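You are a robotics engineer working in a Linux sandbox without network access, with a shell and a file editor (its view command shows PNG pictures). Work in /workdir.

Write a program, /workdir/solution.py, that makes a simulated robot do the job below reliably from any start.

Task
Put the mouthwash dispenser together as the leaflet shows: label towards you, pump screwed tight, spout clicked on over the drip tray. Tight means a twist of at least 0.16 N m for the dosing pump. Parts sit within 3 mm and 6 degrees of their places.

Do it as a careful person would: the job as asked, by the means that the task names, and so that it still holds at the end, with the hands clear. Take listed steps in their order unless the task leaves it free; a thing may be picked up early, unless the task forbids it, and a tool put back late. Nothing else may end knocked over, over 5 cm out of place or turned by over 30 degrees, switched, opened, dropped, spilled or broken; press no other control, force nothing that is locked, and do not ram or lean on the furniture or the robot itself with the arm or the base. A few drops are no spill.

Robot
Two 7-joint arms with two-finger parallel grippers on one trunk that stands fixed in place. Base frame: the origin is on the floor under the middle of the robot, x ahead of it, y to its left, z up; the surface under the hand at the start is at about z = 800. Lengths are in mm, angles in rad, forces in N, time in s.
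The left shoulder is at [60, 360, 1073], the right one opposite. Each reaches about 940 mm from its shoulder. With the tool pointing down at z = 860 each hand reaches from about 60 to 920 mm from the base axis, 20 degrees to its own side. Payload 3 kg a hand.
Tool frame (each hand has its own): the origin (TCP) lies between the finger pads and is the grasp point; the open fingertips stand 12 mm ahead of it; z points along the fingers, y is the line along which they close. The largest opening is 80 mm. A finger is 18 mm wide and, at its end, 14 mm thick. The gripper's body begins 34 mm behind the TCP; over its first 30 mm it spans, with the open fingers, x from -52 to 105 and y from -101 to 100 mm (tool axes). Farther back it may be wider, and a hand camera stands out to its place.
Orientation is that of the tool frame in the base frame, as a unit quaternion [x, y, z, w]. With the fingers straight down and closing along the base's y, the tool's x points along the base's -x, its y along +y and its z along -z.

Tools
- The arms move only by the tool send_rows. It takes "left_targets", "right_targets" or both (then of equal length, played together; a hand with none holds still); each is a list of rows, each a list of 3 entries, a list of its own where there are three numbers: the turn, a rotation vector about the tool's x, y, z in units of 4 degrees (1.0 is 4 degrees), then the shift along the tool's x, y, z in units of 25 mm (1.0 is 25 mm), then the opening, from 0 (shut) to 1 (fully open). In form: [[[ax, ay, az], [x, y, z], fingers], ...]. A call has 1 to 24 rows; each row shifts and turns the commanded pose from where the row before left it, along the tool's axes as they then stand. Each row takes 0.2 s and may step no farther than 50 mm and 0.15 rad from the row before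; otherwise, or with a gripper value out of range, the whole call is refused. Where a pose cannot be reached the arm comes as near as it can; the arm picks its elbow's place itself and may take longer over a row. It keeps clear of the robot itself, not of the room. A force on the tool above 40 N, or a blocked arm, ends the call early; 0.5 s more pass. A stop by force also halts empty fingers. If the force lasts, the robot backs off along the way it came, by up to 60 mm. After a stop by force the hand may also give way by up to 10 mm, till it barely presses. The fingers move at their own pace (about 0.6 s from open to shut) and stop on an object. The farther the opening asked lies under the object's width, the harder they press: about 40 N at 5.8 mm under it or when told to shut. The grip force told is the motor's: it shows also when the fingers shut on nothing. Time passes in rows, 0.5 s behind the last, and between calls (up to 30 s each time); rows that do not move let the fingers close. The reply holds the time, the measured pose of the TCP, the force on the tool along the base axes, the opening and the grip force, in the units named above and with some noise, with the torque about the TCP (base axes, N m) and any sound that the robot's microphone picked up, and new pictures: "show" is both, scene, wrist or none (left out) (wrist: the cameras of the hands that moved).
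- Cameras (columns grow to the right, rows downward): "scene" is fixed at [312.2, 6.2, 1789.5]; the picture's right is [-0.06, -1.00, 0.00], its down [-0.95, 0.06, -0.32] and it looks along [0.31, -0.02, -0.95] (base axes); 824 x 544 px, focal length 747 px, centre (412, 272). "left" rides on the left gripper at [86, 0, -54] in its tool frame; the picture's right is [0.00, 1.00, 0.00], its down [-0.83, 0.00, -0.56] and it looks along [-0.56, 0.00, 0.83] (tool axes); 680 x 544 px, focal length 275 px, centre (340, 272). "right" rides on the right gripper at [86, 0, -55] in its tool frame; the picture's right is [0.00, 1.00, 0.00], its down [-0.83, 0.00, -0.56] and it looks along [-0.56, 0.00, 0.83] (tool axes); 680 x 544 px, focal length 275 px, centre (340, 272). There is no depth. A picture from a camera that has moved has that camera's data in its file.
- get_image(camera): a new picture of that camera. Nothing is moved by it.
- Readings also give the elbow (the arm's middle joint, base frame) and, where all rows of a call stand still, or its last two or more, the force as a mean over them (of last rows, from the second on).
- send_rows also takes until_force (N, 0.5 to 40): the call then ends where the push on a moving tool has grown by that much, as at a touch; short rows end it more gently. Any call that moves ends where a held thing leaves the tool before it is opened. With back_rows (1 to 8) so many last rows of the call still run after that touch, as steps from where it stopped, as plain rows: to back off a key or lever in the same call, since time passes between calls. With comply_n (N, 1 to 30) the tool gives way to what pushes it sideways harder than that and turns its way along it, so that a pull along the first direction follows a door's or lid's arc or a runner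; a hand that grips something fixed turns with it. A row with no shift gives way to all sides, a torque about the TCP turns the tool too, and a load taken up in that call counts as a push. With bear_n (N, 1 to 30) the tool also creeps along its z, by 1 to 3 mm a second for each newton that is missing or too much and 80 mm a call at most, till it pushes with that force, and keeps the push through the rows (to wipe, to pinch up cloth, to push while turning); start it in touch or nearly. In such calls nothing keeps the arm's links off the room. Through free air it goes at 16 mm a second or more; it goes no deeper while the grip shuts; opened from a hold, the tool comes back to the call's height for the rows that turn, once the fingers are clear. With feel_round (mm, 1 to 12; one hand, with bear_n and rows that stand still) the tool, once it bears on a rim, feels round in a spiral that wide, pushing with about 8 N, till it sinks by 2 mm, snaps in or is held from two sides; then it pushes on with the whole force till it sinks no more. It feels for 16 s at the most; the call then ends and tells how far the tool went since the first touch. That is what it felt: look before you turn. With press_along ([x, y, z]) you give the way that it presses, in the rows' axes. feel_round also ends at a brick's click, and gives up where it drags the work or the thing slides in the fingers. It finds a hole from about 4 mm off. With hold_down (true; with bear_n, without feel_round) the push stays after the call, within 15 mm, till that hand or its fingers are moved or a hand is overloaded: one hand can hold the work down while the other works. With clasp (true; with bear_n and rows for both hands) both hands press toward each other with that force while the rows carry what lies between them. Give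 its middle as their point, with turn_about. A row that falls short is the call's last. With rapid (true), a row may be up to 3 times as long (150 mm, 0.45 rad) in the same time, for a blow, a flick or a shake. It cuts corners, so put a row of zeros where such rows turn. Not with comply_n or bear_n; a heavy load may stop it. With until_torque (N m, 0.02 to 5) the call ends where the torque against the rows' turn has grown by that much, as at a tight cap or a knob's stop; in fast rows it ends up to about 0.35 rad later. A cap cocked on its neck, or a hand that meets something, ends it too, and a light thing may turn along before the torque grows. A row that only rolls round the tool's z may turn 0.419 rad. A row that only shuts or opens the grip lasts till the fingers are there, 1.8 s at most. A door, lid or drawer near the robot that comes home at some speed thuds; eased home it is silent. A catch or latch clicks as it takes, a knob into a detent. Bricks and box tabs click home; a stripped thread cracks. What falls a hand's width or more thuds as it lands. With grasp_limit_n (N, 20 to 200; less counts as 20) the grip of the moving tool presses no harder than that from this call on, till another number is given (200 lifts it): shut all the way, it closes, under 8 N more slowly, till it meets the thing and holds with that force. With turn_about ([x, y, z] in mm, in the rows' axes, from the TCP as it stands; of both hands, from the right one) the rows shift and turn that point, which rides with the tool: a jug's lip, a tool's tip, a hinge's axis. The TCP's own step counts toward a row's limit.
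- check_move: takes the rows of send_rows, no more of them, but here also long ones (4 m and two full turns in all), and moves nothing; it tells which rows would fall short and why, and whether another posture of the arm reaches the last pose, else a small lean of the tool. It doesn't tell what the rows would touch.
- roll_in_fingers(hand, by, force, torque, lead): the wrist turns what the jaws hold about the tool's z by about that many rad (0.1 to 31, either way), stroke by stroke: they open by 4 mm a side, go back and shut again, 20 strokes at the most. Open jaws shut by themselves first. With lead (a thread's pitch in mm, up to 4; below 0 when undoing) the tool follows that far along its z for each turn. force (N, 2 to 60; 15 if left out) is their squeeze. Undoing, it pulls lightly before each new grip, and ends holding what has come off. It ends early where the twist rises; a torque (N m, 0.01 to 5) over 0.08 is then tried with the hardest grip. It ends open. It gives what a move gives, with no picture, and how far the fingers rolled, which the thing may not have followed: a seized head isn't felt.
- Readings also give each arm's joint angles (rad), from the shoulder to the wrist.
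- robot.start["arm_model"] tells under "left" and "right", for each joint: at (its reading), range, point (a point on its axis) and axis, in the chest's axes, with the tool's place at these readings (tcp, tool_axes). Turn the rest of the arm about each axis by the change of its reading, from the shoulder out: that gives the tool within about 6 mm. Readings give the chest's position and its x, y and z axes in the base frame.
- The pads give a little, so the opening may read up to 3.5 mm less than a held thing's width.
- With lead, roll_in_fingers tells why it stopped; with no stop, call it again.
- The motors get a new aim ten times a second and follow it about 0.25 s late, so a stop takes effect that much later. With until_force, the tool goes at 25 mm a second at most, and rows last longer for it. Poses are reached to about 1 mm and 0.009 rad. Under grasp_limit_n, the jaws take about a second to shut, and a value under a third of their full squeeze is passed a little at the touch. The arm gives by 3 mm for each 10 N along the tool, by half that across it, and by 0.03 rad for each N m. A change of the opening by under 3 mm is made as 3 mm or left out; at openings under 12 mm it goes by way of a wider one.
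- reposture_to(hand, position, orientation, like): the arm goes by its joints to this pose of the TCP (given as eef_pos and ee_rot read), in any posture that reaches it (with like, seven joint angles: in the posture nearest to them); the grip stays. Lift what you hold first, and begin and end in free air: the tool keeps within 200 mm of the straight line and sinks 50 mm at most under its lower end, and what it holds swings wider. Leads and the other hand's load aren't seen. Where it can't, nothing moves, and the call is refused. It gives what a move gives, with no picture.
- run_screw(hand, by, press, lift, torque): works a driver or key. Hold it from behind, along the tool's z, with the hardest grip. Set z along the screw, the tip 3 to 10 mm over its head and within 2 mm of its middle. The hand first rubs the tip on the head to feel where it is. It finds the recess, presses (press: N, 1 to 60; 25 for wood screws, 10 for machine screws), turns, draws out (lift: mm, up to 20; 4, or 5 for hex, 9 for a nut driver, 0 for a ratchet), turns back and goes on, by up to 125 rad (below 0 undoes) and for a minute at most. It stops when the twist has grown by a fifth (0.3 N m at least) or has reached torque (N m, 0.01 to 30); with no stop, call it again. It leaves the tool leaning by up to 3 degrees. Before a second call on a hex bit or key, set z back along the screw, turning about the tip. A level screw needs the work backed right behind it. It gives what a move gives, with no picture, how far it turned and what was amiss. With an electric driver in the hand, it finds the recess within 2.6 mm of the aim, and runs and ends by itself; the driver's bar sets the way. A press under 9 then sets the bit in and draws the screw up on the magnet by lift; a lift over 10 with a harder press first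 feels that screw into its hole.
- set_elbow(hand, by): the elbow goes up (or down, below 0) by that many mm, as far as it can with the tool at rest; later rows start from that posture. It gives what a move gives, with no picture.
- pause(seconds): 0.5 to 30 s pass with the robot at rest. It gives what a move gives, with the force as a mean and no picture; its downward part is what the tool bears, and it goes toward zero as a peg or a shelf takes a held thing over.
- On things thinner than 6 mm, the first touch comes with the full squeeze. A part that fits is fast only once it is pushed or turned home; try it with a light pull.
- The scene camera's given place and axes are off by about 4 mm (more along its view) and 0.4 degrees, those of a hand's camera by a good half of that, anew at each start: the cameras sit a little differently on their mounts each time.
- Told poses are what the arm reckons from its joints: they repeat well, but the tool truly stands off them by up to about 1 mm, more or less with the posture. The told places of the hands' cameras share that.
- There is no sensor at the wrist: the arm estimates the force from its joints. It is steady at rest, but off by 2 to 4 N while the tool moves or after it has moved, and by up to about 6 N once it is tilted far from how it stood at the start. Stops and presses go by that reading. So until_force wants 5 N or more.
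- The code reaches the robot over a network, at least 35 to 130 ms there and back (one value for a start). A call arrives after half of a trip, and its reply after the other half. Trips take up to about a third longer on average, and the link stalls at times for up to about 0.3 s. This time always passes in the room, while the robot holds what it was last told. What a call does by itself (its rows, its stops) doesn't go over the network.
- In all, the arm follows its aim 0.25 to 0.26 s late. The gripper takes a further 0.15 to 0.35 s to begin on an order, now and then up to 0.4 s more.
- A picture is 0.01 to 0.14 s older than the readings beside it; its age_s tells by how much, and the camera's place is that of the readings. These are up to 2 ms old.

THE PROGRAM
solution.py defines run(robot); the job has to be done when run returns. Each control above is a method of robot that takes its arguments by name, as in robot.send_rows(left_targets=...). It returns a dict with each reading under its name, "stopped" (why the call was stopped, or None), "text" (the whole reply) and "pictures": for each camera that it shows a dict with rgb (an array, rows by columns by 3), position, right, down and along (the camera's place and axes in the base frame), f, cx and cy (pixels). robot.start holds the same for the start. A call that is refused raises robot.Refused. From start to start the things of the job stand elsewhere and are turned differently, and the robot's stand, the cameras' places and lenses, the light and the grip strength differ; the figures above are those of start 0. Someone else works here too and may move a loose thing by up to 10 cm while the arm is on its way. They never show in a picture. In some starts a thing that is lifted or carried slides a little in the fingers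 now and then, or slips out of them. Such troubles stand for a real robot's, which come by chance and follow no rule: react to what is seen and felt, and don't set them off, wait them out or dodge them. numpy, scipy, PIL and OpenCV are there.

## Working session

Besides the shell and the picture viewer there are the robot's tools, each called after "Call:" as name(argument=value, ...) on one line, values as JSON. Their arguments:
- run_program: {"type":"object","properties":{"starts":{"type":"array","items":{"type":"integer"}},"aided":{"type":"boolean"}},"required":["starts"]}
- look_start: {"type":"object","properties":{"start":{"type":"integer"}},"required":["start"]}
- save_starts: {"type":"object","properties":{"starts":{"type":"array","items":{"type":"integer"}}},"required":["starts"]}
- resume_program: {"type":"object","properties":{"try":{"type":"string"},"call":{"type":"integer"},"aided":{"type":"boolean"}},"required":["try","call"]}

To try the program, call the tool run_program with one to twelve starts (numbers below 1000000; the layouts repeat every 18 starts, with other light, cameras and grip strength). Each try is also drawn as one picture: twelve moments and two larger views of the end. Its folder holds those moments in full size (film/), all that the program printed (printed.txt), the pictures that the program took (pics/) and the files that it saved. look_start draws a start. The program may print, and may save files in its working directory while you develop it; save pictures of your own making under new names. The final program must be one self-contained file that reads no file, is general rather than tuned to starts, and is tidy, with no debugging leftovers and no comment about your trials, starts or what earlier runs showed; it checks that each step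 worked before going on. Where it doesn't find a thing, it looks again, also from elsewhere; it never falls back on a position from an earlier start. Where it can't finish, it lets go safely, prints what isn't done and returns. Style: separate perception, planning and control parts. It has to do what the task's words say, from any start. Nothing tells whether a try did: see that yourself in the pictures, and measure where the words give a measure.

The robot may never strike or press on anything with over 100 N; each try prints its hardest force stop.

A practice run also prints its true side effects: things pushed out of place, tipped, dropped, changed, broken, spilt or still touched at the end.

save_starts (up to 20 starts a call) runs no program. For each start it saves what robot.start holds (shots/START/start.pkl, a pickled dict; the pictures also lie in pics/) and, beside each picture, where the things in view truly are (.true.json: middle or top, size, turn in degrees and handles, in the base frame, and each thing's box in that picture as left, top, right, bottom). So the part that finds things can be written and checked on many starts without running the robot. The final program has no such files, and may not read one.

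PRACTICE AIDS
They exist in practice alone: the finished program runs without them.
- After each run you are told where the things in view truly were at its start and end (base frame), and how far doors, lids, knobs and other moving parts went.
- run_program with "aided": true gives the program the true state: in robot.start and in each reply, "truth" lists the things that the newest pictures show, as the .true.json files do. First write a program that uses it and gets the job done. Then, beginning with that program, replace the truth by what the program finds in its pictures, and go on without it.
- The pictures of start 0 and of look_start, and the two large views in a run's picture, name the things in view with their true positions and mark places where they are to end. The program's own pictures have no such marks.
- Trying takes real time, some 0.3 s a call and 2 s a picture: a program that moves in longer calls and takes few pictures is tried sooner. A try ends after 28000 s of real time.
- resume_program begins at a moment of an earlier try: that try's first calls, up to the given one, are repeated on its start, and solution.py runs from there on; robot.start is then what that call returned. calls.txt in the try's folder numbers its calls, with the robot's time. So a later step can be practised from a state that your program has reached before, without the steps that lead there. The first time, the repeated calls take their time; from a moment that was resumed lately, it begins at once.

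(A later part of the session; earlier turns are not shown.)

```bash
cd /workdir && cat src/d_scene.py
```

```text
# ======================================================================================
# Perception: what is where
# ======================================================================================

TABLE_HEIGHT = 800.0
WORK_AREA = np.array([270, 430])     # half sizes, round the board's middle
SPARE_SPOTS = [(-215, -110), (-215, 110), (-45, 205)]     # on and by the board, in its frame
MEETING_SPOTS = [(-120, y, z) for y in (-140, 0, 140) for z in (110, 160, 220)]
NEAR = 280.0                         # from this far a camera shows a part well
CERTAIN, CONVINCING, DOUBTFUL = 0.65, 0.45, 0.33   # agreements: no need to search on, found, and gone if under

# How high over its seat a part may stand and count as set in; the spout sinks further as it clicks.
SEATED_WITHIN = {TRAY: 2.2, GRATE: 2.5, BOTTLE: 2.5, PUMP: 2.5, SPOUT: 4.0}

# How far a fit may move a thing: mm along x, y, z and rad about them. IN_JAWS is in the tool's axes.
WIDE = (8, 8, 8, 0.3, 0.3, 0.3)
LOOSE = (6, 6, 5, 0.2, 0.2, 0.2)
LEVEL = (20, 20, 0.4, 0.006, 0.006, 0.1)
IN_JAWS = (4, 1.5, 4, 0.1, 0.15, 0.1)
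SNUG = (0.4, 0.4, 0.4, 0.015, 0.015, 0.015)
SEATED = (0.25, 0.25, 0.25, 0.004, 0.004, 0.01)

# How a thing may have moved in the jaws, the likeliest first: turns (degrees about the tool's axes) and a shift.
SLIDES = [(lattice((0, 10, 0), 2.5), 7), (lattice((9, 3, 9), 3), 2), (lattice((0, 10, 0), 5), 44),
          (lattice((0, 60, 0), 5), 20), (lattice((36, 24, 36), 12), 6)]


def mosaic(maps, unseen=0.0):
    """The weighted mean of (map, weight) pairs from several views."""
    values, weights = np.array(maps).transpose(1, 0, 2, 3)
    return (np.sum(values * weights, 0) + 0.04 * unseen) / (np.sum(weights, 0) + 0.04)


def canonical(kind, T):
    """Of the poses that look the same, a round thing's with its y level and a square one's with the least yaw."""
    if kind.symmetry == 0 and tilt_of(T) > 30 * DEG:
        across = unit(np.cross(Z, T[:3, 2]))
        return pose(T[:3, 3], np.c_[np.cross(across, T[:3, 2]), across, T[:3, 2]])
    return T


@dataclass
class Sighting:
    pose: np.ndarray
    agreement: float
    weight: float         # grows with the length of the edges that agree


def weightiest(sightings):
    return max(sightings, key=lambda sighting: sighting.weight, default=None)


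class Scene:
    """Where the things of the job are, kept up to date from every new view."""

    def __init__(self):
        self.poses = {}                # a thing that is held or was never seen has none
        self.missing = {kind: [] for kind in (STAND, *PARTS)}   # things to be found, with the views since they went
        self.seated = {}               # for each part that is in its seat, its pose in the frame of what it sits on
        self.faces = np.zeros((4, 2))  # for each side of the bottle: how much of it looked pale, and how much was seen

    @property
    def board(self):
        return self.poses[BOARD]

    def obstacles(self, but=None):
        boxes = SURROUNDINGS.at(self.board)
        for kind, T in self.poses.items():
            if kind is not but and not (but is STAND and kind in self.seated):
                boxes += kind.boxes.at(T)
        return boxes

    def knows(self, kind):
        """Whether a thing's pose can be relied on; the seated parts go with the stand."""
        return kind in self.poses and kind not in self.missing and not (STAND in self.missing and kind in self.seated)

    def covers(self, but):
        things = [(kind.shape, self.poses[kind]) for kind in (STAND, *PARTS) if kind is not but and self.knows(kind)]
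        return [(HOLDER, self.board), (LEAFLET, self.board), *things]

    def floor(self, places):
        on_board = (np.abs(carry(inverse(self.board), places)[..., :2]) < BOARD_HALF).all(-1)
        return self.board[2, 3] + BOARD_TOP * on_board

    def clearest(self, kind, T, views, count=4):
        """The views that would show the most of a thing at this pose."""
        shown = [view.edges(kind.shape, T, self.covers(kind)).lengths.sum() for view in views]
        return [views[k] for k in np.argsort(shown)[::-1][:count] if shown[k] > 60]

    def find_board(self, views):
        ground = level_grid((700, 0), (450, 650), 5.0, TABLE_HEIGHT + BOARD_TOP)
        flat = mosaic([from_above(view, BOARD.colour, ground) for view in views], unseen=0.5)
        response, yaws = likeness(flat, blob_filter(footprint(BOARD, 5.0), 2), np.arange(-60, 61, 4) * DEG)
        guesses = []
        for cell in peaks(response, ground, 2):
            poses = [upright((*ground[cell][:2], TABLE_HEIGHT), yaws[cell] + a * DEG) for a in range(-4, 5)]
            guesses += search(BOARD.shape, poses, lattice((25, 25, 0), 5), views, grain=3, count=1)
        if not guesses:
            return False
        T, score = best_fit(BOARD, guesses, views, (10, 10, 3, 0.003, 0.003, 0.05))
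        if score > 0.25:
            self.poses[BOARD] = T
        return BOARD in self.poses

    def calibrate(self, views):
        """Finds how the cameras are turned on the hands, from views of the board and the stand from many sides."""
        leeway = (10, 10, 3, 0.002, 0.002, 0.05)
        board = fit(BOARD.shape, self.board, views, leeway, spreads=(6, 4, 3, 2))
        stand = upright(self.poses[STAND][:3, 3], yaw_of(self.poses[STAND]))
        stand = search(STAND.shape, [stand], lattice((4, 4, 4), 1.0), views, count=1)[0]
        self.poses[BOARD], self.poses[STAND] = fit_with_lenses((BOARD.shape, STAND.shape), (board, stand), views, leeway)

    def proposals(self, kind, views):
        """Places in the work area that look like the thing from above, the likeliest first."""
        cell = 1.0 if kind.slots else 2.0
        lying = resting(kind, kind.rests[0], self.board[:3, 3], self.board[2, 3] + BOARD_TOP)
        height = carry(lying, kind.slots[0][0] if kind.slots else kind.shape.middle)[2]
        ground = level_grid(self.board[:2, 3], WORK_AREA, cell, height)
        maps = [from_above(view, kind.colour, ground, self.covers(kind)) for view in views]
        image, yaws = footprint(kind, cell), np.arange(0, 360 / max(kind.symmetry, 1), 8) * DEG
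        if kind.colour == "pale":
            outline, slack = contrast(image, 2), np.ones((int(14 / cell),) * 2)
            outline /= np.abs(outline).sum()
            yaws = yaws[yaws < np.pi] if kind.slots else yaws
            response = mosaic([(cv2.dilate(likeness(np.tanh(contrast(flat, 2) / 0.04) * (seen > 0), outline, yaws)[0],
                                           slack), seen) for flat, seen in maps])
            response = cv2.GaussianBlur(response, (0, 0), 3 / cell)
        else:
            response = likeness(mosaic(maps), blob_filter(image, 6), yaws)[0]
        probes = np.tile(np.eye(4), (60 * 90, 1, 1))
        probes[:, :3, 3] = cv2.resize(ground, (60, 90)).reshape(-1, 3)
        probes[:, 2, 3] = self.board[2, 3] + 22
        free = Boxes.spanning((-np.ones(3), np.ones(3))).at(probes).gap(self.obstacles(kind), 2) > 1
        response *= cv2.resize(free.reshape(90, 60).astype(np.float32), response.shape[::-1]) ** 2
        return [ground[cell] for cell in peaks(response, ground, 4)]

    def sighting(self, kind, guesses, views):
        """The best of these guesses, fitted; it counts for less if it hovers, is sunk into something or shows little."""
        views, covers = self.clearest(kind, guesses[0], views), self.covers(kind)
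        if not views:
            return Sighting(guesses[0], 0.0, 0.0)
        T, score = best_fit(kind, guesses, views, LOOSE, covers)
        if not self.sits(kind, T):
            score -= 0.04 * max(abs(kind.boxes.at(T).gap(self.obstacles(kind))[0]) - 3.5, 0)
        length = np.mean([view.edges(kind.shape, T, covers).spans.sum() for view in views])
        usual = kind.shape.lengths[kind.shape.showing(kind.shape.middle + (60, 40, 200) @ kind.rests[0])].sum()
        score *= min(length / (0.45 * usual), 1)
        return Sighting(T, score, (score - DOUBTFUL) * length)

    def let_down(self, kind, rots, place, reach):
        """For a thing turned in each of these ways: a pose at the place, and shifts that lay it on what is about."""
        half, cell = reach + kind.shape.radius + 3, 1.5
        heights = self.obstacles(kind).tops(level_grid(place[:2], (half, half), cell, 0)[..., :2])
        spots, poses, shifts = lattice((reach, reach, 0), 3), [], []
        for rot in rots:
            T = resting(kind, rot, place, 0)
            points = carry(T, kind.shape.points[::len(kind.shape.points) // 150 + 1])
            cells = ((points[:, :2] + spots[:, None, :2] - place[:2] + half) / cell + 0.5).astype(int)
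            lifts = (heights[cells[..., 1], cells[..., 0]] - points[:, 2]).max(1)
            poses.append(shifted(T, Z * np.median(lifts)))
            shifts.append(spots + Z * np.clip(lifts - np.median(lifts), -70, 70)[:, None])
        return poses, np.array(shifts)

    def examine(self, kind, place, rests, views):
        """The best sighting of a thing that lies near a place in about one of these ways."""
        rots = [turn(Z * yaw * DEG) @ rest for rest in rests
                for yaw in range(0, 360 // max(kind.symmetry * (abs(rest[2, 2]) > 0.999), 1), 12)]
        poses, shifts = self.let_down(kind, rots, place, 0.45 * kind.shape.radius + 15)
        near, covers = self.clearest(kind, poses[0], views, 3), self.covers(kind)
        if not near:
            return Sighting(poses[0], 0.0, 0.0)
        guesses = [fit(kind.shape, T, near, WIDE, covers, spreads=(6, 5, 4, 3, 2, 1.5))
                   for T in search(kind.shape, poses, shifts, near, covers, 1.5, min(6 + 6 * len(rests), 120), 6)]
        guesses.sort(key=lambda T: -(agreement(kind, T, near, covers) or 0))
        return self.sighting(kind, guesses[:4], views)

    def sightings(self, kind, views, discounted):
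        """Ever more thorough searches: in its seat, lying as usual, lying in another way, leaning on something."""
        places, found = self.proposals(kind, views), []
        if kind in self.poses:
            places.insert(0, carry(self.poses[kind], kind.shape.middle))
        if self.can_seat(kind):
            places += [carry(self.poses[STAND], SEATS[part][1]) for part in (TRAY, BOTTLE)]
            yield self.sighting(kind, self.seats(kind)[:1], views)
        for rests in filter(None, (kind.rests[:1], kind.rests[1:])):
            for place in places:
                found.append(self.examine(kind, place, rests, discounted))
                yield found[-1]
        if kind in self.poses and kind in PARTS:
            middle = carry(weightiest(found).pose, kind.shape.middle)
            for place in [middle, places[0]][:1 + (np.linalg.norm((middle - places[0])[:2]) > 15)]:
                yield self.examine(kind, place, attitudes(kind, 24 * DEG), discounted)

    def find(self, kind):
        """Searches the views for a missing thing; a doubtful sighting is kept as a place to look at."""
        views, found = self.missing[kind][-8:], []
        discounted = [view.discounting([(BOARD.shape, self.board), *self.covers(kind)]) for view in views]
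        for sighting in self.sightings(kind, views, discounted):
            found.append(sighting)
            if sighting.agreement > CERTAIN:
                break
        best = weightiest(found)
        if best is None or best.agreement < DOUBTFUL:
            return False
        middle = carry(best.pose, kind.shape.middle)
        if len(kind.rests) > 1:
            best = weightiest([best, self.examine(kind, middle, kind.rests[1:], discounted)])
        best = weightiest([best, *(self.sighting(kind, [best.pose @ T], discounted) for T in kind.overturned)])
        close = sum(np.linalg.norm(view.camera[:3, 3] - middle) < NEAR for view in views)
        if best.agreement < (CONVINCING if close > 2 else CERTAIN):
            self.poses[kind] = canonical(kind, best.pose)
            return False
        self.put(kind, best.pose)
        if kind is STAND:
            self.confirm(views)
        if kind is BOTTLE:
            self.faces[:] = 0
            for view in views:
                self.read_label(view)
        return True

    def put(self, kind, T):
        """Notes a thing's pose, and with it those of the parts that sit on it."""
        self.poses[kind] = canonical(kind, T)
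        self.missing.pop(kind, None)
        for part, on_parent in self.seated.items():
            if SEATS[part][0] is kind:
                self.put(part, T @ on_parent)

    def lose(self, kind, views=()):
        """Marks a thing as missing, and with a part those that sit on it; their last poses are still kept clear of."""
        self.missing[kind] = list(views)
        self.seated.pop(kind, None)
        for part in [part for part in self.seated if SEATS[part][0] is kind is not STAND]:
            self.lose(part, views)

    def observe(self, view):
        for views in self.missing.values():
            views.append(view)
        for kind in (STAND, *PARTS):
            if self.knows(kind):
                self.track(kind, view)
        if self.knows(BOTTLE):
            self.read_label(view)

    def shown(self, kind, view):
        """The share of a thing's edges that a view shows from near by."""
        T, eye = self.poses[kind], view.camera[:3, 3]
        if np.linalg.norm(carry(T, kind.shape.middle) - eye) > NEAR:
            return 0.0
        facing = kind.shape.showing(carry(inverse(T), eye))
        return len(view.edges(kind.shape, T, self.covers(kind)).points) / max(len(facing), 1)

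    def track(self, kind, view):
        """Refines a thing's pose by a new view, or notices that it has gone."""
        fixed = kind is STAND or kind in self.seated
        if self.shown(kind, view) < (0.25 if fixed else 0.6):
            return
        T, score = refit(kind, self.poses[kind], view, *((SEATED, LEVEL) if fixed else (SNUG, LOOSE)),
                         self.covers(kind))
        moved = np.linalg.norm(carry(T, kind.shape.middle) - carry(self.poses[kind], kind.shape.middle))
        if score >= DOUBTFUL and moved < (2 if kind in self.seated else 9):
            self.put(kind, T)
        elif kind not in self.seated:
            self.lose(kind, [view])

    def confirm(self, views):
        """Checks the seated parts against fresh views; one that they don't bear out is counted missing."""
        for kind in PARTS:
            if kind in self.seated and (agreement(kind, self.poses[kind], views, self.covers(kind)) or 1) < DOUBTFUL:
                self.lose(kind, views)

    def in_jaws(self, kind, expected, view):
        """A held thing's pose in the tool frame, or None if the view doesn't show it there."""
        axes, covers = view.tool[:3, :3], self.covers(kind)
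        T, score = refit(kind, view.tool @ expected, view, SNUG, IN_JAWS, covers, axes)
        for turns, reach in SLIDES:
            if score < CERTAIN:
                poses = [view.tool @ pose(rot=turn(vector * DEG)) @ inverse(view.tool) @ T for vector in turns]
                shifts = lattice((reach, 0, reach), np.clip(reach / 8, 1, 2), axes)
                guesses = search(kind.shape, poses, shifts, [view], covers, 0.7, 3, 4.0)
                rival = best_fit(kind, guesses, [view], IN_JAWS, covers, axes)
                if rival[1] > score + 0.06:
                    T, score = rival
        distance, angle = apart(T, view.tool @ expected)
        needed = DOUBTFUL if distance < 8 and angle < 8 * DEG else (CONVINCING + CERTAIN) / 2
        return inverse(view.tool) @ T if score > needed else None

    def read_label(self, view):
        """Notes which sides of the bottle look pale, and turns its pose to have the likeliest for the label at -x."""
        for k in range(4):
            T = self.poses[BOTTLE] @ upright((0, 0, 0), k * np.pi / 2)
            points = carry(T, LABEL)
            facing = np.dot(unit(points.mean(0) - view.camera[:3, 3]), T[:3, 0])
            columns, rows = view.project(points[view.sees(points, self.covers(BOTTLE))])[0].round().astype(int).T
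            if facing > 0.25:
                self.faces[k] += facing * np.array([np.sum(view.features[rows, columns, 1] > -0.25), len(rows)])
        k = np.argmax((self.faces[:, 0] + 1) / (self.faces[:, 1] + 3))
        if k:
            self.seated.pop(BOTTLE, None)
            self.poses[BOTTLE] = self.poses[BOTTLE] @ upright((0, 0, 0), k * np.pi / 2)
            self.faces = np.roll(self.faces, -k, axis=0)

    def knows_label(self):
        """Whether the label has been seen, or else all the three bare sides."""
        pale, seen = self.faces.T
        share = np.where(seen > 4, pale / np.maximum(seen, 1), np.nan)
        return np.sum(share > 0.5) == 1 or np.sum(share < 0.25) == 3

    def seats(self, kind):
        """The poses in which a part may be set into the dispenser; the pump's are before it is screwed down."""
        parent, offset = SEATS[kind]
        place, yaw = carry(self.poses[parent], offset), yaw_of(self.poses[STAND])
        if kind is GRATE:
            yaw += wrap(yaw_of(self.poses[TRAY]) - yaw, np.pi / 2)
        turns = {TRAY: range(0, 360, 90), PUMP: range(0, 360, 15), SPOUT: [-90]}.get(kind, [0])
        return [upright(place + Z * THREAD_LENGTH * (kind is PUMP), yaw + a * DEG) for a in turns]

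    def off_seat(self, kind, T):
        """How far a pose is from the part's seat: sideways, upwards, and the angle."""
        seat = min(self.seats(kind), key=lambda seat: apart(seat, T)[1])
        offset = carry(T, kind.shape.middle) - carry(seat, kind.shape.middle)
        return np.linalg.norm(offset[:2]), offset[2], apart(seat, T)[1] if kind.symmetry else tilt_of(T)

    def can_seat(self, kind):
        """Whether what a part sits on is in its place."""
        return kind in SEATS and STAND not in self.missing and SEATS[kind][0] in (STAND, *self.seated)

    def sits(self, kind, T):
        if not self.can_seat(kind):
            return False
        sideways, upwards, angle = self.off_seat(kind, T)
        return sideways < 3.5 and -THREAD_LENGTH - 4 < upwards < SEATED_WITHIN[kind] and angle < 4.5 * DEG

    def accept(self, kind, sunk=0.0):
        """Counts a part as seated from now on, this far under where it is set in."""
        seat = min(self.seats(kind), key=lambda seat: apart(seat, self.poses[kind])[1])
        if kind is SPOUT:
            seat = upright(seat[:3, 3], yaw_of(self.poses[kind]))
        self.seated[kind] = inverse(self.poses[SEATS[kind][0]]) @ shifted(seat, -Z * sunk)

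    def dropped(self, kind, T):
        """Where a thing that falls from this pose is to be looked for."""
        return self.let_down(kind, [T[:3, :3] if kind.symmetry else kind.rests[0]], carry(T, kind.shape.middle), 0)[0][0]

    def spare_places(self, kind, rests, yaws=range(0, 360, 30)):
        """Poses in which a part could be left lying in one of these ways, well clear of everything."""
        places, obstacles = carry(self.board, [(*spot, 0) for spot in SPARE_SPOTS]), self.obstacles(kind)
        poses = np.array([resting(kind, tipped(Z, yaw) @ rest, place, self.floor(place))
                          for place in places for rest in rests for yaw in yaws])
        low, high = (kind.boxes.at(pose(Z * rise) @ poses).gap(obstacles) for rise in (0, 30))
        return list(poses[(low > -4) & (high > 24)])
```

```bash
cd /workdir && cat src/e_planning.py src/f_control.py
```

```text
# ======================================================================================
# Planning: reach, grips, destinations and routes
# ======================================================================================

DOWN = np.diag([-1.0, 1.0, -1.0])
ROW_SHIFT, ROW_TURN = 32.0, 0.14
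JAW_ROOM = 10.0           # how much wider than a thing the jaws stand on their way to it
MOST_LEAN = 66 * DEG      # at the table; in free air a hand may lie level
REGRIP_COST = 9.0


def pointing_down(position, yaw=0.0, lean=0.0):
    """A tool pose; a positive lean turns the fingers towards the camera's side."""
    return pose(position, turn(Z * yaw) @ turn(Y * lean) @ DOWN)


def drawn_back(T, distance):
    return T @ pose((0, 0, -distance))


def heading(T):
    """The turn of a tool about the vertical, whatever its lean."""
    return np.arctan2(-T[..., 1, 0] - T[..., 0, 1], T[..., 1, 1] - T[..., 0, 0])


class Arm:
    """An arm's kinematics, from the robot's own model of it."""

    def __init__(self, hand, start):
        model = start["arm_model"][hand]
        chest = pose(start["chest position"], np.array(start["chest axes"], float).T)
        self.hand, self.side = hand, 1 if hand == "left" else -1
        self.at, self.limits = np.array(model["at"], float), np.array(model["range"], float)
        self.limits[3, 0] = 0.65  # an elbow straighter than this is at full stretch
        self.points, self.axes = carry(chest, model["point"]), unit(model["axis"]) @ chest[:3, :3].T
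        self.tool = chest @ pose(model["tcp"], Rotation.from_matrix(np.array(model["tool_axes"]).T).as_matrix())
        self.home = pointing_down((self.points[0, 0] + 330, self.points[0, 1] * 1.1, 1100), -self.side * 30 * DEG)

    def forward(self, angles):
        """Tool poses, joint points and joint axes for rows of joint angles."""
        T, points, axes = np.tile(np.eye(4), (len(angles), 1, 1)), [], []
        for point, axis, change in zip(self.points, self.axes, (angles - self.at).T):
            points.append(T[:, :3, :3] @ point + T[:, :3, 3])
            axes.append(T[:, :3, :3] @ axis)
            joint = np.tile(np.eye(4), (len(angles), 1, 1))
            joint[:, :3, :3] = Rotation.from_rotvec(change[:, None] * axis).as_matrix()
            joint[:, :3, 3] = point - joint[:, :3, :3] @ point
            T = T @ joint
        return T @ self.tool, np.stack(points, 1), np.stack(axes, 1)

    def bearing(self, T):
        offset = T[..., :2, 3] - self.points[0, :2]
        return np.arctan2(offset[..., 1], offset[..., 0])

    def plain_heading(self, T, last_joint):
        """The heading, in whole turns, that a tool pointing straight down at this place would have."""
        return (heading(self.tool) + self.bearing(T) - self.bearing(self.tool)
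                + np.sign(self.axes[6, 2]) * (last_joint - self.at[6]))

    def winding(self, T, last_joint):
        """The tool's heading counted in whole turns, as the last joint makes it."""
        plain = self.plain_heading(T, last_joint)
        return plain + wrap(heading(T) - plain)

    def solve(self, tools):
        """Joint angles with the elbow up for tool poses, and which of these poses they reach."""
        angles = np.tile([0, 0.3, 0, 1.8, 0, 1.0, self.limits[6].mean()], (len(tools), 1))
        angles[:, 0] = np.sign(self.axes[0, 2]) * self.bearing(tools)
        angles[:, 6] += np.sign(self.axes[6, 2]) * wrap(heading(tools) - self.plain_heading(tools, angles[:, 6]))
        for _ in range(22):
            reached, points, axes = self.forward(angles)
            miss = np.c_[(tools[:, :3, 3] - reached[:, :3, 3]) / 400,
                         turn_vector(tools[:, :3, :3] @ reached[:, :3, :3].transpose(0, 2, 1))]
            rates = np.concatenate([np.cross(axes, reached[:, None, :3, 3] - points) / 400, axes], 2)
            drift = np.zeros_like(angles)
            drift[:, 2] = -0.5 * angles[:, 2]
            spread = rates.transpose(0, 2, 1)
            step = drift + (rates @ np.linalg.solve(spread @ rates + 1e-3 * np.eye(6),
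                                                    miss[..., None] - spread @ drift[..., None]))[..., 0]
            step *= np.minimum(1, 0.4 / (np.abs(step).max(1, keepdims=True) + 1e-9))
            angles = np.clip(angles + step, *self.limits.T)
        return angles, np.abs(miss).max(1) < 0.005

    def strain(self, tools, obstacles):
        """The cost of holding the tool at these poses; endless where the arm can't or would touch something."""
        if not len(tools):
            return np.zeros(0)
        angles, reached = self.solve(tools)
        room = np.minimum(angles - self.limits[:, 0], self.limits[:, 1] - angles)
        _, points, axes = self.forward(angles)
        wrist, forearm, across = points[:, 5], points[:, 3] - points[:, 5], axes[:, 5]
        centres = np.stack([wrist + share * forearm + side * across
                            for share, side in ((0, 0), (0, 75), (0, -75), (0.3, 55), (0.3, -55), (0.6, 0))], 1)
        links = Boxes(centres, np.tile(np.eye(3), (*centres.shape[:2], 1, 1)), np.full((6, 3), 52.0))
        from_other = np.linalg.norm(wrist[:, :2] - self.home[:2, 3] * (1, -1), axis=1)
        fine = reached & (room.min(1) > 0.1) & (links.gap(obstacles) > 8) & (from_other > 200)
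        return np.where(fine, np.sum((np.maximum(0.4 - room, 0) / 0.2) ** 2, 1), np.inf)


@dataclass(eq=False)
class Grip:
    tool: np.ndarray      # the tool's pose in the thing's frame
    width: float
    cost: float = 0.0

    @property
    def opening(self):
        return min(self.width + JAW_ROOM, FULL_OPENING)

    def seats(self, kind):
        """Whether it is firm enough to seat the thing with."""
        return self.width > 20 or kind not in (PUMP, SPOUT)

    def boxes(self, back=0):
        """The open hand, this far before the grip."""
        return (HAND_BOXES + finger_boxes(self.opening)).at(drawn_back(self.tool, back))


def pinches(spots, yaws, leans, width, cost=0.0, frame=np.eye(4)):
    """Grips from above whose fingertips reach down to the given spots, at each yaw and lean (degrees)."""
    grips = []
    for spot, yaw, lean in itertools.product(spots, np.array(yaws) * DEG, np.array(leans) * DEG):
        fingertip_depth = 12 * np.cos(lean) + 9 * abs(np.sin(lean))
        grips.append(Grip(frame @ pointing_down(spot + fingertip_depth * Z, yaw, lean), width, cost + abs(lean)))
    return grips


def usual_grips():
    square, both = (0, 90, 180, 270), (0, 180)
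    slight, wide = (0, -12, 12, -24, 24), (0, -12, 12, -24, 24, -36, 36, -48, 48)

    tray = pinches([(0, 0, 10)], square, wide, 55.5)
    for yaw in square:
        tray += pinches([(0, 26.4, 8)], both, slight, 3, 4, upright((0, 0, 0), yaw * DEG))

    grate = pinches([(20.9, 0, 8.8)], (90, 270), wide, 2.6) + pinches([(20.9, 0, 8.8)], both, wide, 24, 4)

    bottle = [Grip(pointing_down((0, 0, 84 - 24 * (lean / 90) ** 2), yaw * DEG, lean * DEG), 51.5)
              for yaw in square for lean in range(-90, 91, 15)]
    bottle += pinches([(0, 0, 98)], range(0, 360, 30), (0, -20, 20), 26.5, 2)

    pump = [Grip(drawn_back(pointing_down((0, 0, 96.5), (half_turn + roll) * DEG, sign * slant * DEG), back), 35.4,
                 abs(roll) / 10 + (sign > 0) * 0.5 + (back - 2) / 4)
            for half_turn, sign in ((0, -1), (180, 1)) for slant in range(30, 121, 10)
            for roll, back in ((0, 2), (0, 7), (12, 7), (-12, 7))]
    for roll in (0, -15, 15):
        lying = pose(rot=tipped(Z, roll) @ tipped(Y, -90))
        for half_turn, sign in ((0, 1), (180, -1)):
            pump += pinches([(72, 0, -7)], [half_turn], sign * np.array([20, 5, -10, -25, -40]), 16.2, 5, lying)
        pump += pinches([(40, 0, -5), (22, 0, -4)], both, wide, 5.2, 8, lying)

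    fan = [half_turn + yaw for half_turn in both for yaw in (0, -19, 19, -38, 38)]
    spout = pinches([(0, 0, 5)], fan, slight, 29.5) + pinches([(0, 0, 10)], fan, wide, 29.5, 1)
    for grip in spout:
        grip.cost += 2 * abs(grip.tool[0, 1])
    spout += pinches([(32, 0, 9), (45, 0, 10), (58, 0, 10.5)], both, wide, 10.2, 6)
    return {TRAY: tray, GRATE: grate, BOTTLE: bottle, PUMP: pump, SPOUT: spout}


def all_round(kind, spots, lines, width, backs=(0, 5, 9)):
    """Grips that close along one of these lines through one of these spots, from every side that has room."""
    grips = []
    for spot, line, sign, angle, back in itertools.product(spots, lines, (1, -1), range(0, 360, 15), backs):
        grips.append(Grip(drawn_back(pose(spot, turn_between(Y, sign * line) @ tipped(Y, angle)), back), width,
                          3 + back / 5))
    room = (HAND_BOXES + finger_boxes(grips[0].opening)).at(np.array([grip.tool for grip in grips])).gap(kind.boxes)
    return [grip for grip, gap in zip(grips, room) if gap > 0.5]


def odd_grips():
    """Grips for things that have fallen over."""
    fan = [tipped(Z, yaw) @ Y for yaw in (0, -35, 35)]
    return {
        TRAY: all_round(TRAY, [(0, 0, 11)], (X, Y), 55.5, (4, 10)),
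        GRATE: (all_round(GRATE, [(-12, 0, 1.4), (0, 0, 1.4), (12, 0, 1.4)], [Y], 48.8, (2, 8))
                + all_round(GRATE, [(-16, 0, 1.4), (0, 16, 1.4), (0, -16, 1.4)], [Z], 2.8, [0])
                + all_round(GRATE, [(20.9, 0, 15)], [X], 2.6, (0, 5))),
        BOTTLE: all_round(BOTTLE, [(0, 0, 25), (0, 0, 45), (0, 0, 65)], (X, Y), 51.5, (3, 12)),
        PUMP: (all_round(PUMP, [(0, 0, 96.5)], [Y], 35.4, (2, 7)) + all_round(PUMP, [(0, 0, 76)], [Y], 16.2, (0, 6))
               + all_round(PUMP, [(0, 0, 15), (0, 0, 40)], [Y], 5.2, (0, 6))
               + all_round(PUMP, [(0, 0, 96.5)], [Z], 17, [21])),
        SPOUT: (all_round(SPOUT, [(0, 0, 15)], fan, 29.5) + all_round(SPOUT, [(0, 0, 11)], [Z], 22, (3, 8))
                + all_round(SPOUT, [(0, 0, 2)], [*fan, X], 16, (0, 5))
                + all_round(SPOUT, [(32, 0, 17), (45, 0, 17), (58, 0, 17)], [Y], 10.2)
                + all_round(SPOUT, [(32, 0, 17), (50, 0, 17)], [tipped(X, 58) @ Y, tipped(X, -58) @ Y], 8.8, (0, 5))
                + all_round(SPOUT, [(32, 0, 17), (50, 0, 17)], [Z], 6, (0, 5)))}


GRIPS, ODD_GRIPS = usual_grips(), odd_grips()


def visit_cost(arm, tools, openings, obstacles, most_lean=MOST_LEAN):
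    """The cost of bringing the open hand to each of these poses and away again; endless where it can't be."""
    lean = np.arccos(np.clip(-tools[:, 2, 2], -1, 1))
    cost = np.where(lean < most_lean, (lean / (32 * DEG)) ** 2, np.inf)
    for back in (0, 12, 25, 45, 70):
        for opening in np.unique(openings):
            k = np.flatnonzero(np.isfinite(cost) & (openings == opening))
            there = drawn_back(tools[k], back)
            body = HAND_BOXES.at(there).gap(obstacles)
            fingers = finger_boxes(opening).at(there).gap(obstacles)
            crowding = (np.maximum(14 - body, 0) / 6) ** 2 + (np.maximum(4 - fingers, 0) / 2.5) ** 2
            cost[k] += np.where((body > 3.5) & (fingers > 0.9), crowding / (1 + back / 10), np.inf)
    for back in (0, 70):
        k = np.flatnonzero(np.isfinite(cost))
        cost[k] += arm.strain(drawn_back(tools[k], back), obstacles) / (1 + back / 70)
    return cost


def cost_table(arm, places, grips, obstacles):
    """The cost of each grip (columns) on a thing at each place (rows)."""
    if not len(places) or not grips:
        return np.full((len(places), len(grips)), np.inf)
    tools = np.array(places)[:, None] @ np.array([grip.tool for grip in grips])
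    openings = np.tile([grip.opening for grip in grips], len(places))
    return visit_cost(arm, tools.reshape(-1, 4, 4), openings, obstacles).reshape(len(places), len(grips))


@dataclass(eq=False)
class Hold:
    arm: Arm
    grip: Grip
    tool: np.ndarray      # the tool's pose in the thing's frame before the jaws shut
    opening: float
    cost: float


# Tighter and skewed ways onto a grip, as (turn of the tool, jaw room); a light thing lines up as the jaws shut.
MAKESHIFTS = [(np.eye(4), 6.0)] + [
    (pose(rot=tipped(X, cant) @ tipped(Z, skew)), JAW_ROOM + 4)
    for cant, skew in ((0, 20), (0, -20), (14, 0), (-14, 0), (14, 14), (14, -14), (-14, 14), (-14, -14))]


def holds_on(kind, T, arms, obstacles):
    """The holds with which a thing can be taken where it lies, the cheapest first."""
    plain, holds = [(np.eye(4), JAW_ROOM)], []
    for grips, ways, penalty in ((GRIPS, plain, 0), (ODD_GRIPS, plain, 0), (GRIPS, MAKESHIFTS, 6),
                                 (ODD_GRIPS, MAKESHIFTS, 6)):
        trials = [(grip, grip.tool @ skew, min(grip.width + room, FULL_OPENING))
                  for grip in grips[kind] for skew, room in ways]
        _, tools, openings = map(np.array, zip(*trials))
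        holds += [Hold(arm, *trial, trial[0].cost + cost + penalty) for arm in arms
                  for trial, cost in zip(trials, visit_cost(arm, T @ tools, openings, obstacles)) if np.isfinite(cost)]
        if sum(hold.cost < REGRIP_COST for hold in holds) > 2 and (grips is ODD_GRIPS or lies_as_usual(kind, T)):
            break
    return sorted(holds, key=lambda hold: hold.cost)


def lies_as_usual(kind, T):
    return angle_between(T[2, :3], kind.rests[0][2]) < 25 * DEG


@dataclass
class Transfer:
    hold: Hold
    cost: float
    goal: np.ndarray = None   # where the thing is put down,
    seating: bool = False     # whether that is its seat,
    taker: Hold = None        # or else how the other hand takes it over


def transfers(kind, holds, seats, spare_places, arms, obstacles):
    """Ways to get a thing onto its seat, the cheapest first; some set it down or hand it over for a new grip."""
    def onward(places, extra, seating):
        found = []
        for arm in arms:
            own = [hold for hold in holds if hold.arm is arm and (hold.grip.seats(kind) or not seating)][:150]
            table = cost_table(arm, places, [hold.grip for hold in own], obstacles) + np.reshape(extra, (-1, 1))
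            found += [Transfer(hold, hold.cost + column[k], places[k], seating) for hold, column in zip(own, table.T)
                      for k in np.argsort(column)[:3] if np.isfinite(column[k])]
        return found

    def best(options):
        return min((option.cost for option in options), default=np.inf)

    options = onward(seats, np.zeros(len(seats)), True)
    if best(options) > REGRIP_COST:
        places, grips = spare_places(kind.rests[:1]), GRIPS[kind]
        own = np.array([grip.cost + 2 * REGRIP_COST * (not grip.seats(kind)) for grip in grips])
        to_seat = [np.minimum(cost_table(arm, seats, grips, obstacles).min(0), 2 * REGRIP_COST) + own for arm in arms]
        good = np.flatnonzero(own < 1.5)
        to_go = np.hstack([cost_table(arm, places, [grips[k] for k in good], obstacles) + costs[good]
                           for arm, costs in zip(arms, to_seat)])
        options += onward(places, np.minimum(to_go.min(1), 2 * REGRIP_COST) + REGRIP_COST, False)
        if best(options) > 2 * REGRIP_COST:
            takers = [Hold(arm, grip, grip.tool, grip.opening, cost)
                      for arm, costs in zip(arms, to_seat) for grip, cost in zip(grips, costs)]
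            options += [option for hold in holds[:80] for option in handovers(hold, takers)]
    if not options:
        options = onward(spare_places(kind.rests[1:]), 0, False)
    return sorted(options, key=lambda option: option.cost)


def handovers(hold, takers):
    """The best ways for the other hand to take a held thing over without the two hands touching."""
    takers = [taker for taker in takers if taker.arm is not hold.arm]
    giver = hold.grip.boxes(0) + hold.grip.boxes(20) + hold.grip.boxes(50)
    gaps = np.full(len(takers), np.inf)
    for opening, back in itertools.product({taker.opening for taker in takers}, (0, 20, 50)):
        k = [k for k, taker in enumerate(takers) if taker.opening == opening]
        tools = drawn_back(np.array([takers[j].tool for j in k]), back)
        gaps[k] = np.minimum(gaps[k], (HAND_BOXES + finger_boxes(opening)).at(tools).gap(giver))
    options = [Transfer(hold, hold.cost + taker.cost + 2 * REGRIP_COST + (max(15 - gap, 0) / 4) ** 2, taker=taker)
               for taker, gap in zip(takers, gaps) if gap > 5]
    return sorted(options, key=lambda option: option.cost)[:4]


def meetings(giver, taker, places, obstacles):
    """Poses of a thing in free air at which one hold can pass it to the other, the best first."""
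    rots = Rotation.random(3000, random_state=0).as_matrix()
    awkward = 0
    for hold in (giver, taker):
        along = rots @ hold.tool[:3, 2]
        awkward = awkward + np.sum((along - unit((0.3, -hold.arm.side, -0.6))) ** 2, 1)
    middle = (giver.tool[:3, 3] + taker.tool[:3, 3]) / 2
    poses = np.array([pose(place - rot @ middle, rot) for place in places for rot in rots[np.argsort(awkward)[:80]]])
    cost = poses[:, 2, 3] / 25
    for hold in (giver, taker):
        cost = cost + visit_cost(hold.arm, poses @ hold.tool, np.full(len(poses), hold.opening), obstacles, 110 * DEG)
    return [poses[k] for k in np.argsort(cost)[:8] if np.isfinite(cost[k])]


def vantages(arm, eye, target, distance, yaw, lean, obstacles):
    """Tool poses from which the camera has the target in clear view, the nearest to the yaw and lean first."""
    sight = eye + distance * tipped(Y, -20) @ Z
    changes = np.array(list(itertools.product(range(-180, 180, 15), range(-30, 31, 10)))) * DEG - (0, lean)
    tools = np.array([pointing_down(target, yaw + a, lean + b) @ pose(-sight) for a, b in changes])
    cost = arm.strain(tools, obstacles) + np.sum((changes / (20 * DEG, 15 * DEG)) ** 2, 1)
    cost[(HAND_BOXES + finger_boxes(FULL_OPENING)).at(tools).gap(obstacles) < 20] = np.inf
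    return [(cost[k], tools[k]) for k in np.argsort(cost)[:6] if np.isfinite(cost[k])]


def sweep(A, B, heading_change=None, shift=ROW_SHIFT):
    """Poses one row apart from A (left out) to B; the heading changes the short way unless told otherwise."""
    def lean_of(T):
        return turn_vector(turn_between(-Z, T[:3, 2]))

    if heading_change is None:
        heading_change = wrap(heading(B) - heading(A))
    lean, lean_change = lean_of(A), lean_of(B) - lean_of(A)
    angle = np.hypot(np.linalg.norm(lean_change), heading_change) * 1.2
    count = int(max(np.linalg.norm(B[:3, 3] - A[:3, 3]) / shift, angle / ROW_TURN)) + 1
    shares = np.arange(1, count + 1)[:, None] / count
    poses = np.tile(np.eye(4), (count, 1, 1))
    poses[:, :3, 3] = A[:3, 3] + shares * (B[:3, 3] - A[:3, 3])
    poses[:, :3, :3] = (Rotation.from_rotvec(lean + shares * lean_change)
                        * Rotation.from_rotvec(Z * (heading(A) + shares * heading_change))).as_matrix() @ DOWN
    return poses


def routes(arm, start, last_joint, goal, boxes, obstacles):
    """Clear ways to a tool pose, the best first; each is a list of legs, (pose to go to, change of heading)."""
    change = arm.winding(goal, arm.solve(goal[None])[0][0, 6]) - arm.winding(start, last_joint)
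    ways = []
    for leave, arrive in itertools.product((0, 70), repeat=2):
        a, b = drawn_back(start, leave), drawn_back(goal, arrive)
        ways.append([a, a, b, b, goal])
        for rise, near, far in itertools.product((0, 25, 50, 90, 140), (0, 90), (0, 90)):
            top = max(a[2, 3], b[2, 3]) + rise
            ways.append([a, shifted(a, (-near, 0, top - a[2, 3])), shifted(b, (-far, 0, top - b[2, 3])), b, goal])
    lengths = [sum(apart(a, b)[0] for a, b in zip([start, *way], way)) for way in ways]
    end_gaps = boxes.at(np.array([start, goal])).gap(obstacles)
    found = []
    for k in np.argsort(lengths):
        if len(found) >= 3 and lengths[k] > min(cost for cost, _ in found):
            break
        steps = [(a, b, angle) for a, b, angle in zip([start, *ways[k]], ways[k], (0, 0, change, 0, 0))
                 if apart(a, b)[0] > 0.01 or angle]
        poses = np.concatenate([start[None], *(sweep(*step, shift=8) for step in steps)])
        gaps = boxes.at(poses).gap(obstacles)
        from_ends = np.linalg.norm(poses[:, None, :3, 3] - (start[:3, 3], goal[:3, 3]), axis=2)
        needed = np.minimum(4, (end_gaps - 1.5 + 0.04 * from_ends).min(1))
        wanted = np.minimum(20, (end_gaps + 0.5 * from_ends).min(1))
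        if (gaps >= needed).all() and np.isfinite(arm.strain(poses[from_ends.min(1) > 20][::4], obstacles)).all():
            shortfall = np.maximum(wanted - gaps, 0)
            found.append((lengths[k] + 20 * shortfall.max() + shortfall.sum(), [step[1:] for step in steps]))
    return [legs for _, legs in sorted(found, key=lambda item: item[0])]


# ======================================================================================
# Control: one hand's moves, grip and looks
# ======================================================================================

TURN_UNIT, SHIFT_UNIT, MOST_ROWS = 4 * DEG, 25.0, 24
TOUCH = 6.0               # N
STIFFNESS = 1.6           # N for each mm that the hand is told to go into something


class Setback(Exception):
    """A step didn't work out. The scene is looked at again and the step is planned anew."""


class Hand:
    def __init__(self, robot, name):
        self.robot, self.name, self.reply = robot, name, robot.start
        self.arm = Arm(name, robot.start)
        self.lens = Lens(inverse(self.tool) @ camera_pose(robot.start["pictures"][name]))
        self.opening = FULL_OPENING
        self.emptied = False  # whether what the jaws held has left them,
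        self.snapped = False  # and whether something has snapped, since they were last worked

    def reading(self, what):
        return np.array(self.reply[f"{self.name}_{what}"], float)

    @property
    def tool(self):
        return pose(self.reading("eef_pos"), Rotation.from_quat(self.reading("ee_rot")).as_matrix())

    @property
    def width(self):
        return float(self.reading("gripper_width"))

    @property
    def boxes(self):
        return HAND_BOXES + finger_boxes(max(self.width, self.opening))

    def call(self, control, **arguments):
        try:
            return getattr(self.robot, control)(**arguments)
        except self.robot.Refused as refusal:
            raise Setback(f"the robot refused a move: {refusal}") from None

    def rows(self, poses):
        steps = [inverse(A) @ B for A, B in zip([self.tool, *poses], poses)]
        return [[(turn_vector(step[:3, :3]) / TURN_UNIT).tolist(), (step[:3, 3] / SHIFT_UNIT).tolist(),
                 self.opening / FULL_OPENING] for step in steps]

    def send(self, poses, **options):
        """Plays one row for each pose; tells why the hand was stopped, or None."""
        rows = self.rows(poses)
        for first in range(0, len(rows), MOST_ROWS):
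            self.reply = self.call("send_rows", **{f"{self.name}_targets": rows[first:first + MOST_ROWS]}, **options)
            self.snapped |= "snap" in str(self.reply.get("heard"))
            if self.reply["stopped"]:
                self.emptied |= "left the tool" in self.reply["stopped"]
                break
        return self.reply["stopped"]

    def reaches(self, poses):
        """Whether the robot says that the hand can follow these poses."""
        sample = [poses[k] for k in np.unique(np.linspace(0, len(poses) - 1, MOST_ROWS).round().astype(int))]
        return "fall short" not in self.call("check_move", **{f"{self.name}_targets": self.rows(sample)})["text"]

    def path(self, legs, shift=ROW_SHIFT):
        """The poses of a route's rows, with a halt at the end of each leg."""
        poses = [self.tool]
        for goal, heading_change in legs:
            poses += [*sweep(poses[-1], goal, heading_change, shift), goal]
        return poses[1:]

    def follow(self, poses):
        stopped = self.send(poses)
        if stopped:
            raise Setback(f"the {self.name} hand was stopped: {stopped}")
        distance, angle = apart(self.tool, poses[-1])
        if distance > 5 or angle > 3 * DEG:
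            raise Setback(f"the {self.name} hand fell short by {distance:.0f} mm")

    def move(self, goal, shift=12.0):
        self.follow(self.path([(goal, None)], shift))

    def settle(self, goal):
        """Makes up for what a move has left of the way."""
        for _ in range(3):
            distance, angle = apart(self.tool, goal)
            if distance < 0.25 and angle < 0.3 * DEG:
                break
            self.move(goal)

    def feel(self, goal, shift=4.0, force=TOUCH):
        """Moves slowly towards the goal till it touches something; an early touch has to be felt twice."""
        left = np.inf
        while self.send(self.path([(goal, None)], shift), until_force=force) and not self.emptied:
            left, before = apart(self.tool, goal)[0], left
            if left < 5 or left > before - 1.5:
                return True
        return False

    def feel_round(self, width):
        """Bears down and feels round in a spiral for the opening under what it holds."""
        down = self.tool[:3, :3].T @ -Z
        self.send([self.tool] * 2, bear_n=8, feel_round=width, press_along=down.tolist())

    def press(self, most):
        """Pushes straight down, harder and harder, till something snaps; tells whether it did."""
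        pushed = 0.0
        while not self.snapped and self.reading("ft_force")[2] < most and pushed < 1.5 * most / STIFFNESS:
            step = 2.5 if self.reading("ft_force")[2] < 12 else 1.2
            pushed += step
            if self.send([shifted(self.tool, -Z * step)] * 3):
                return self.snapped
        self.send(self.path([(shifted(self.tool, Z * max(self.reading("ft_force")[2], 0) / STIFFNESS), None)], 5))
        return self.snapped

    def screw(self, turns, torque):
        """Rolls what is between the jaws clockwise; tells whether the twist rose to the torque."""
        self.reply = self.call("roll_in_fingers", hand=self.name, by=turns * 2 * np.pi, force=15, torque=torque,
                               lead=THREAD_PITCH)
        self.opening = self.width
        return "torque asked for" in (self.reply["stopped"] or "")

    def jaws(self, opening):
        self.opening = float(np.clip(opening, 0, FULL_OPENING))
        self.send([self.tool])
        self.emptied = self.snapped = False

    def view(self):
        view = View(self.reply["pictures"][self.name], self.reading("eef_pos"), self.width, self.lens)
        if self.lens.quality < 0.75 and self.width > FULL_OPENING - 1:
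            self.lens.calibrate(view, self.width)
        return view

    def look(self):
        self.send([self.tool], show="wrist")
        return self.view()
```

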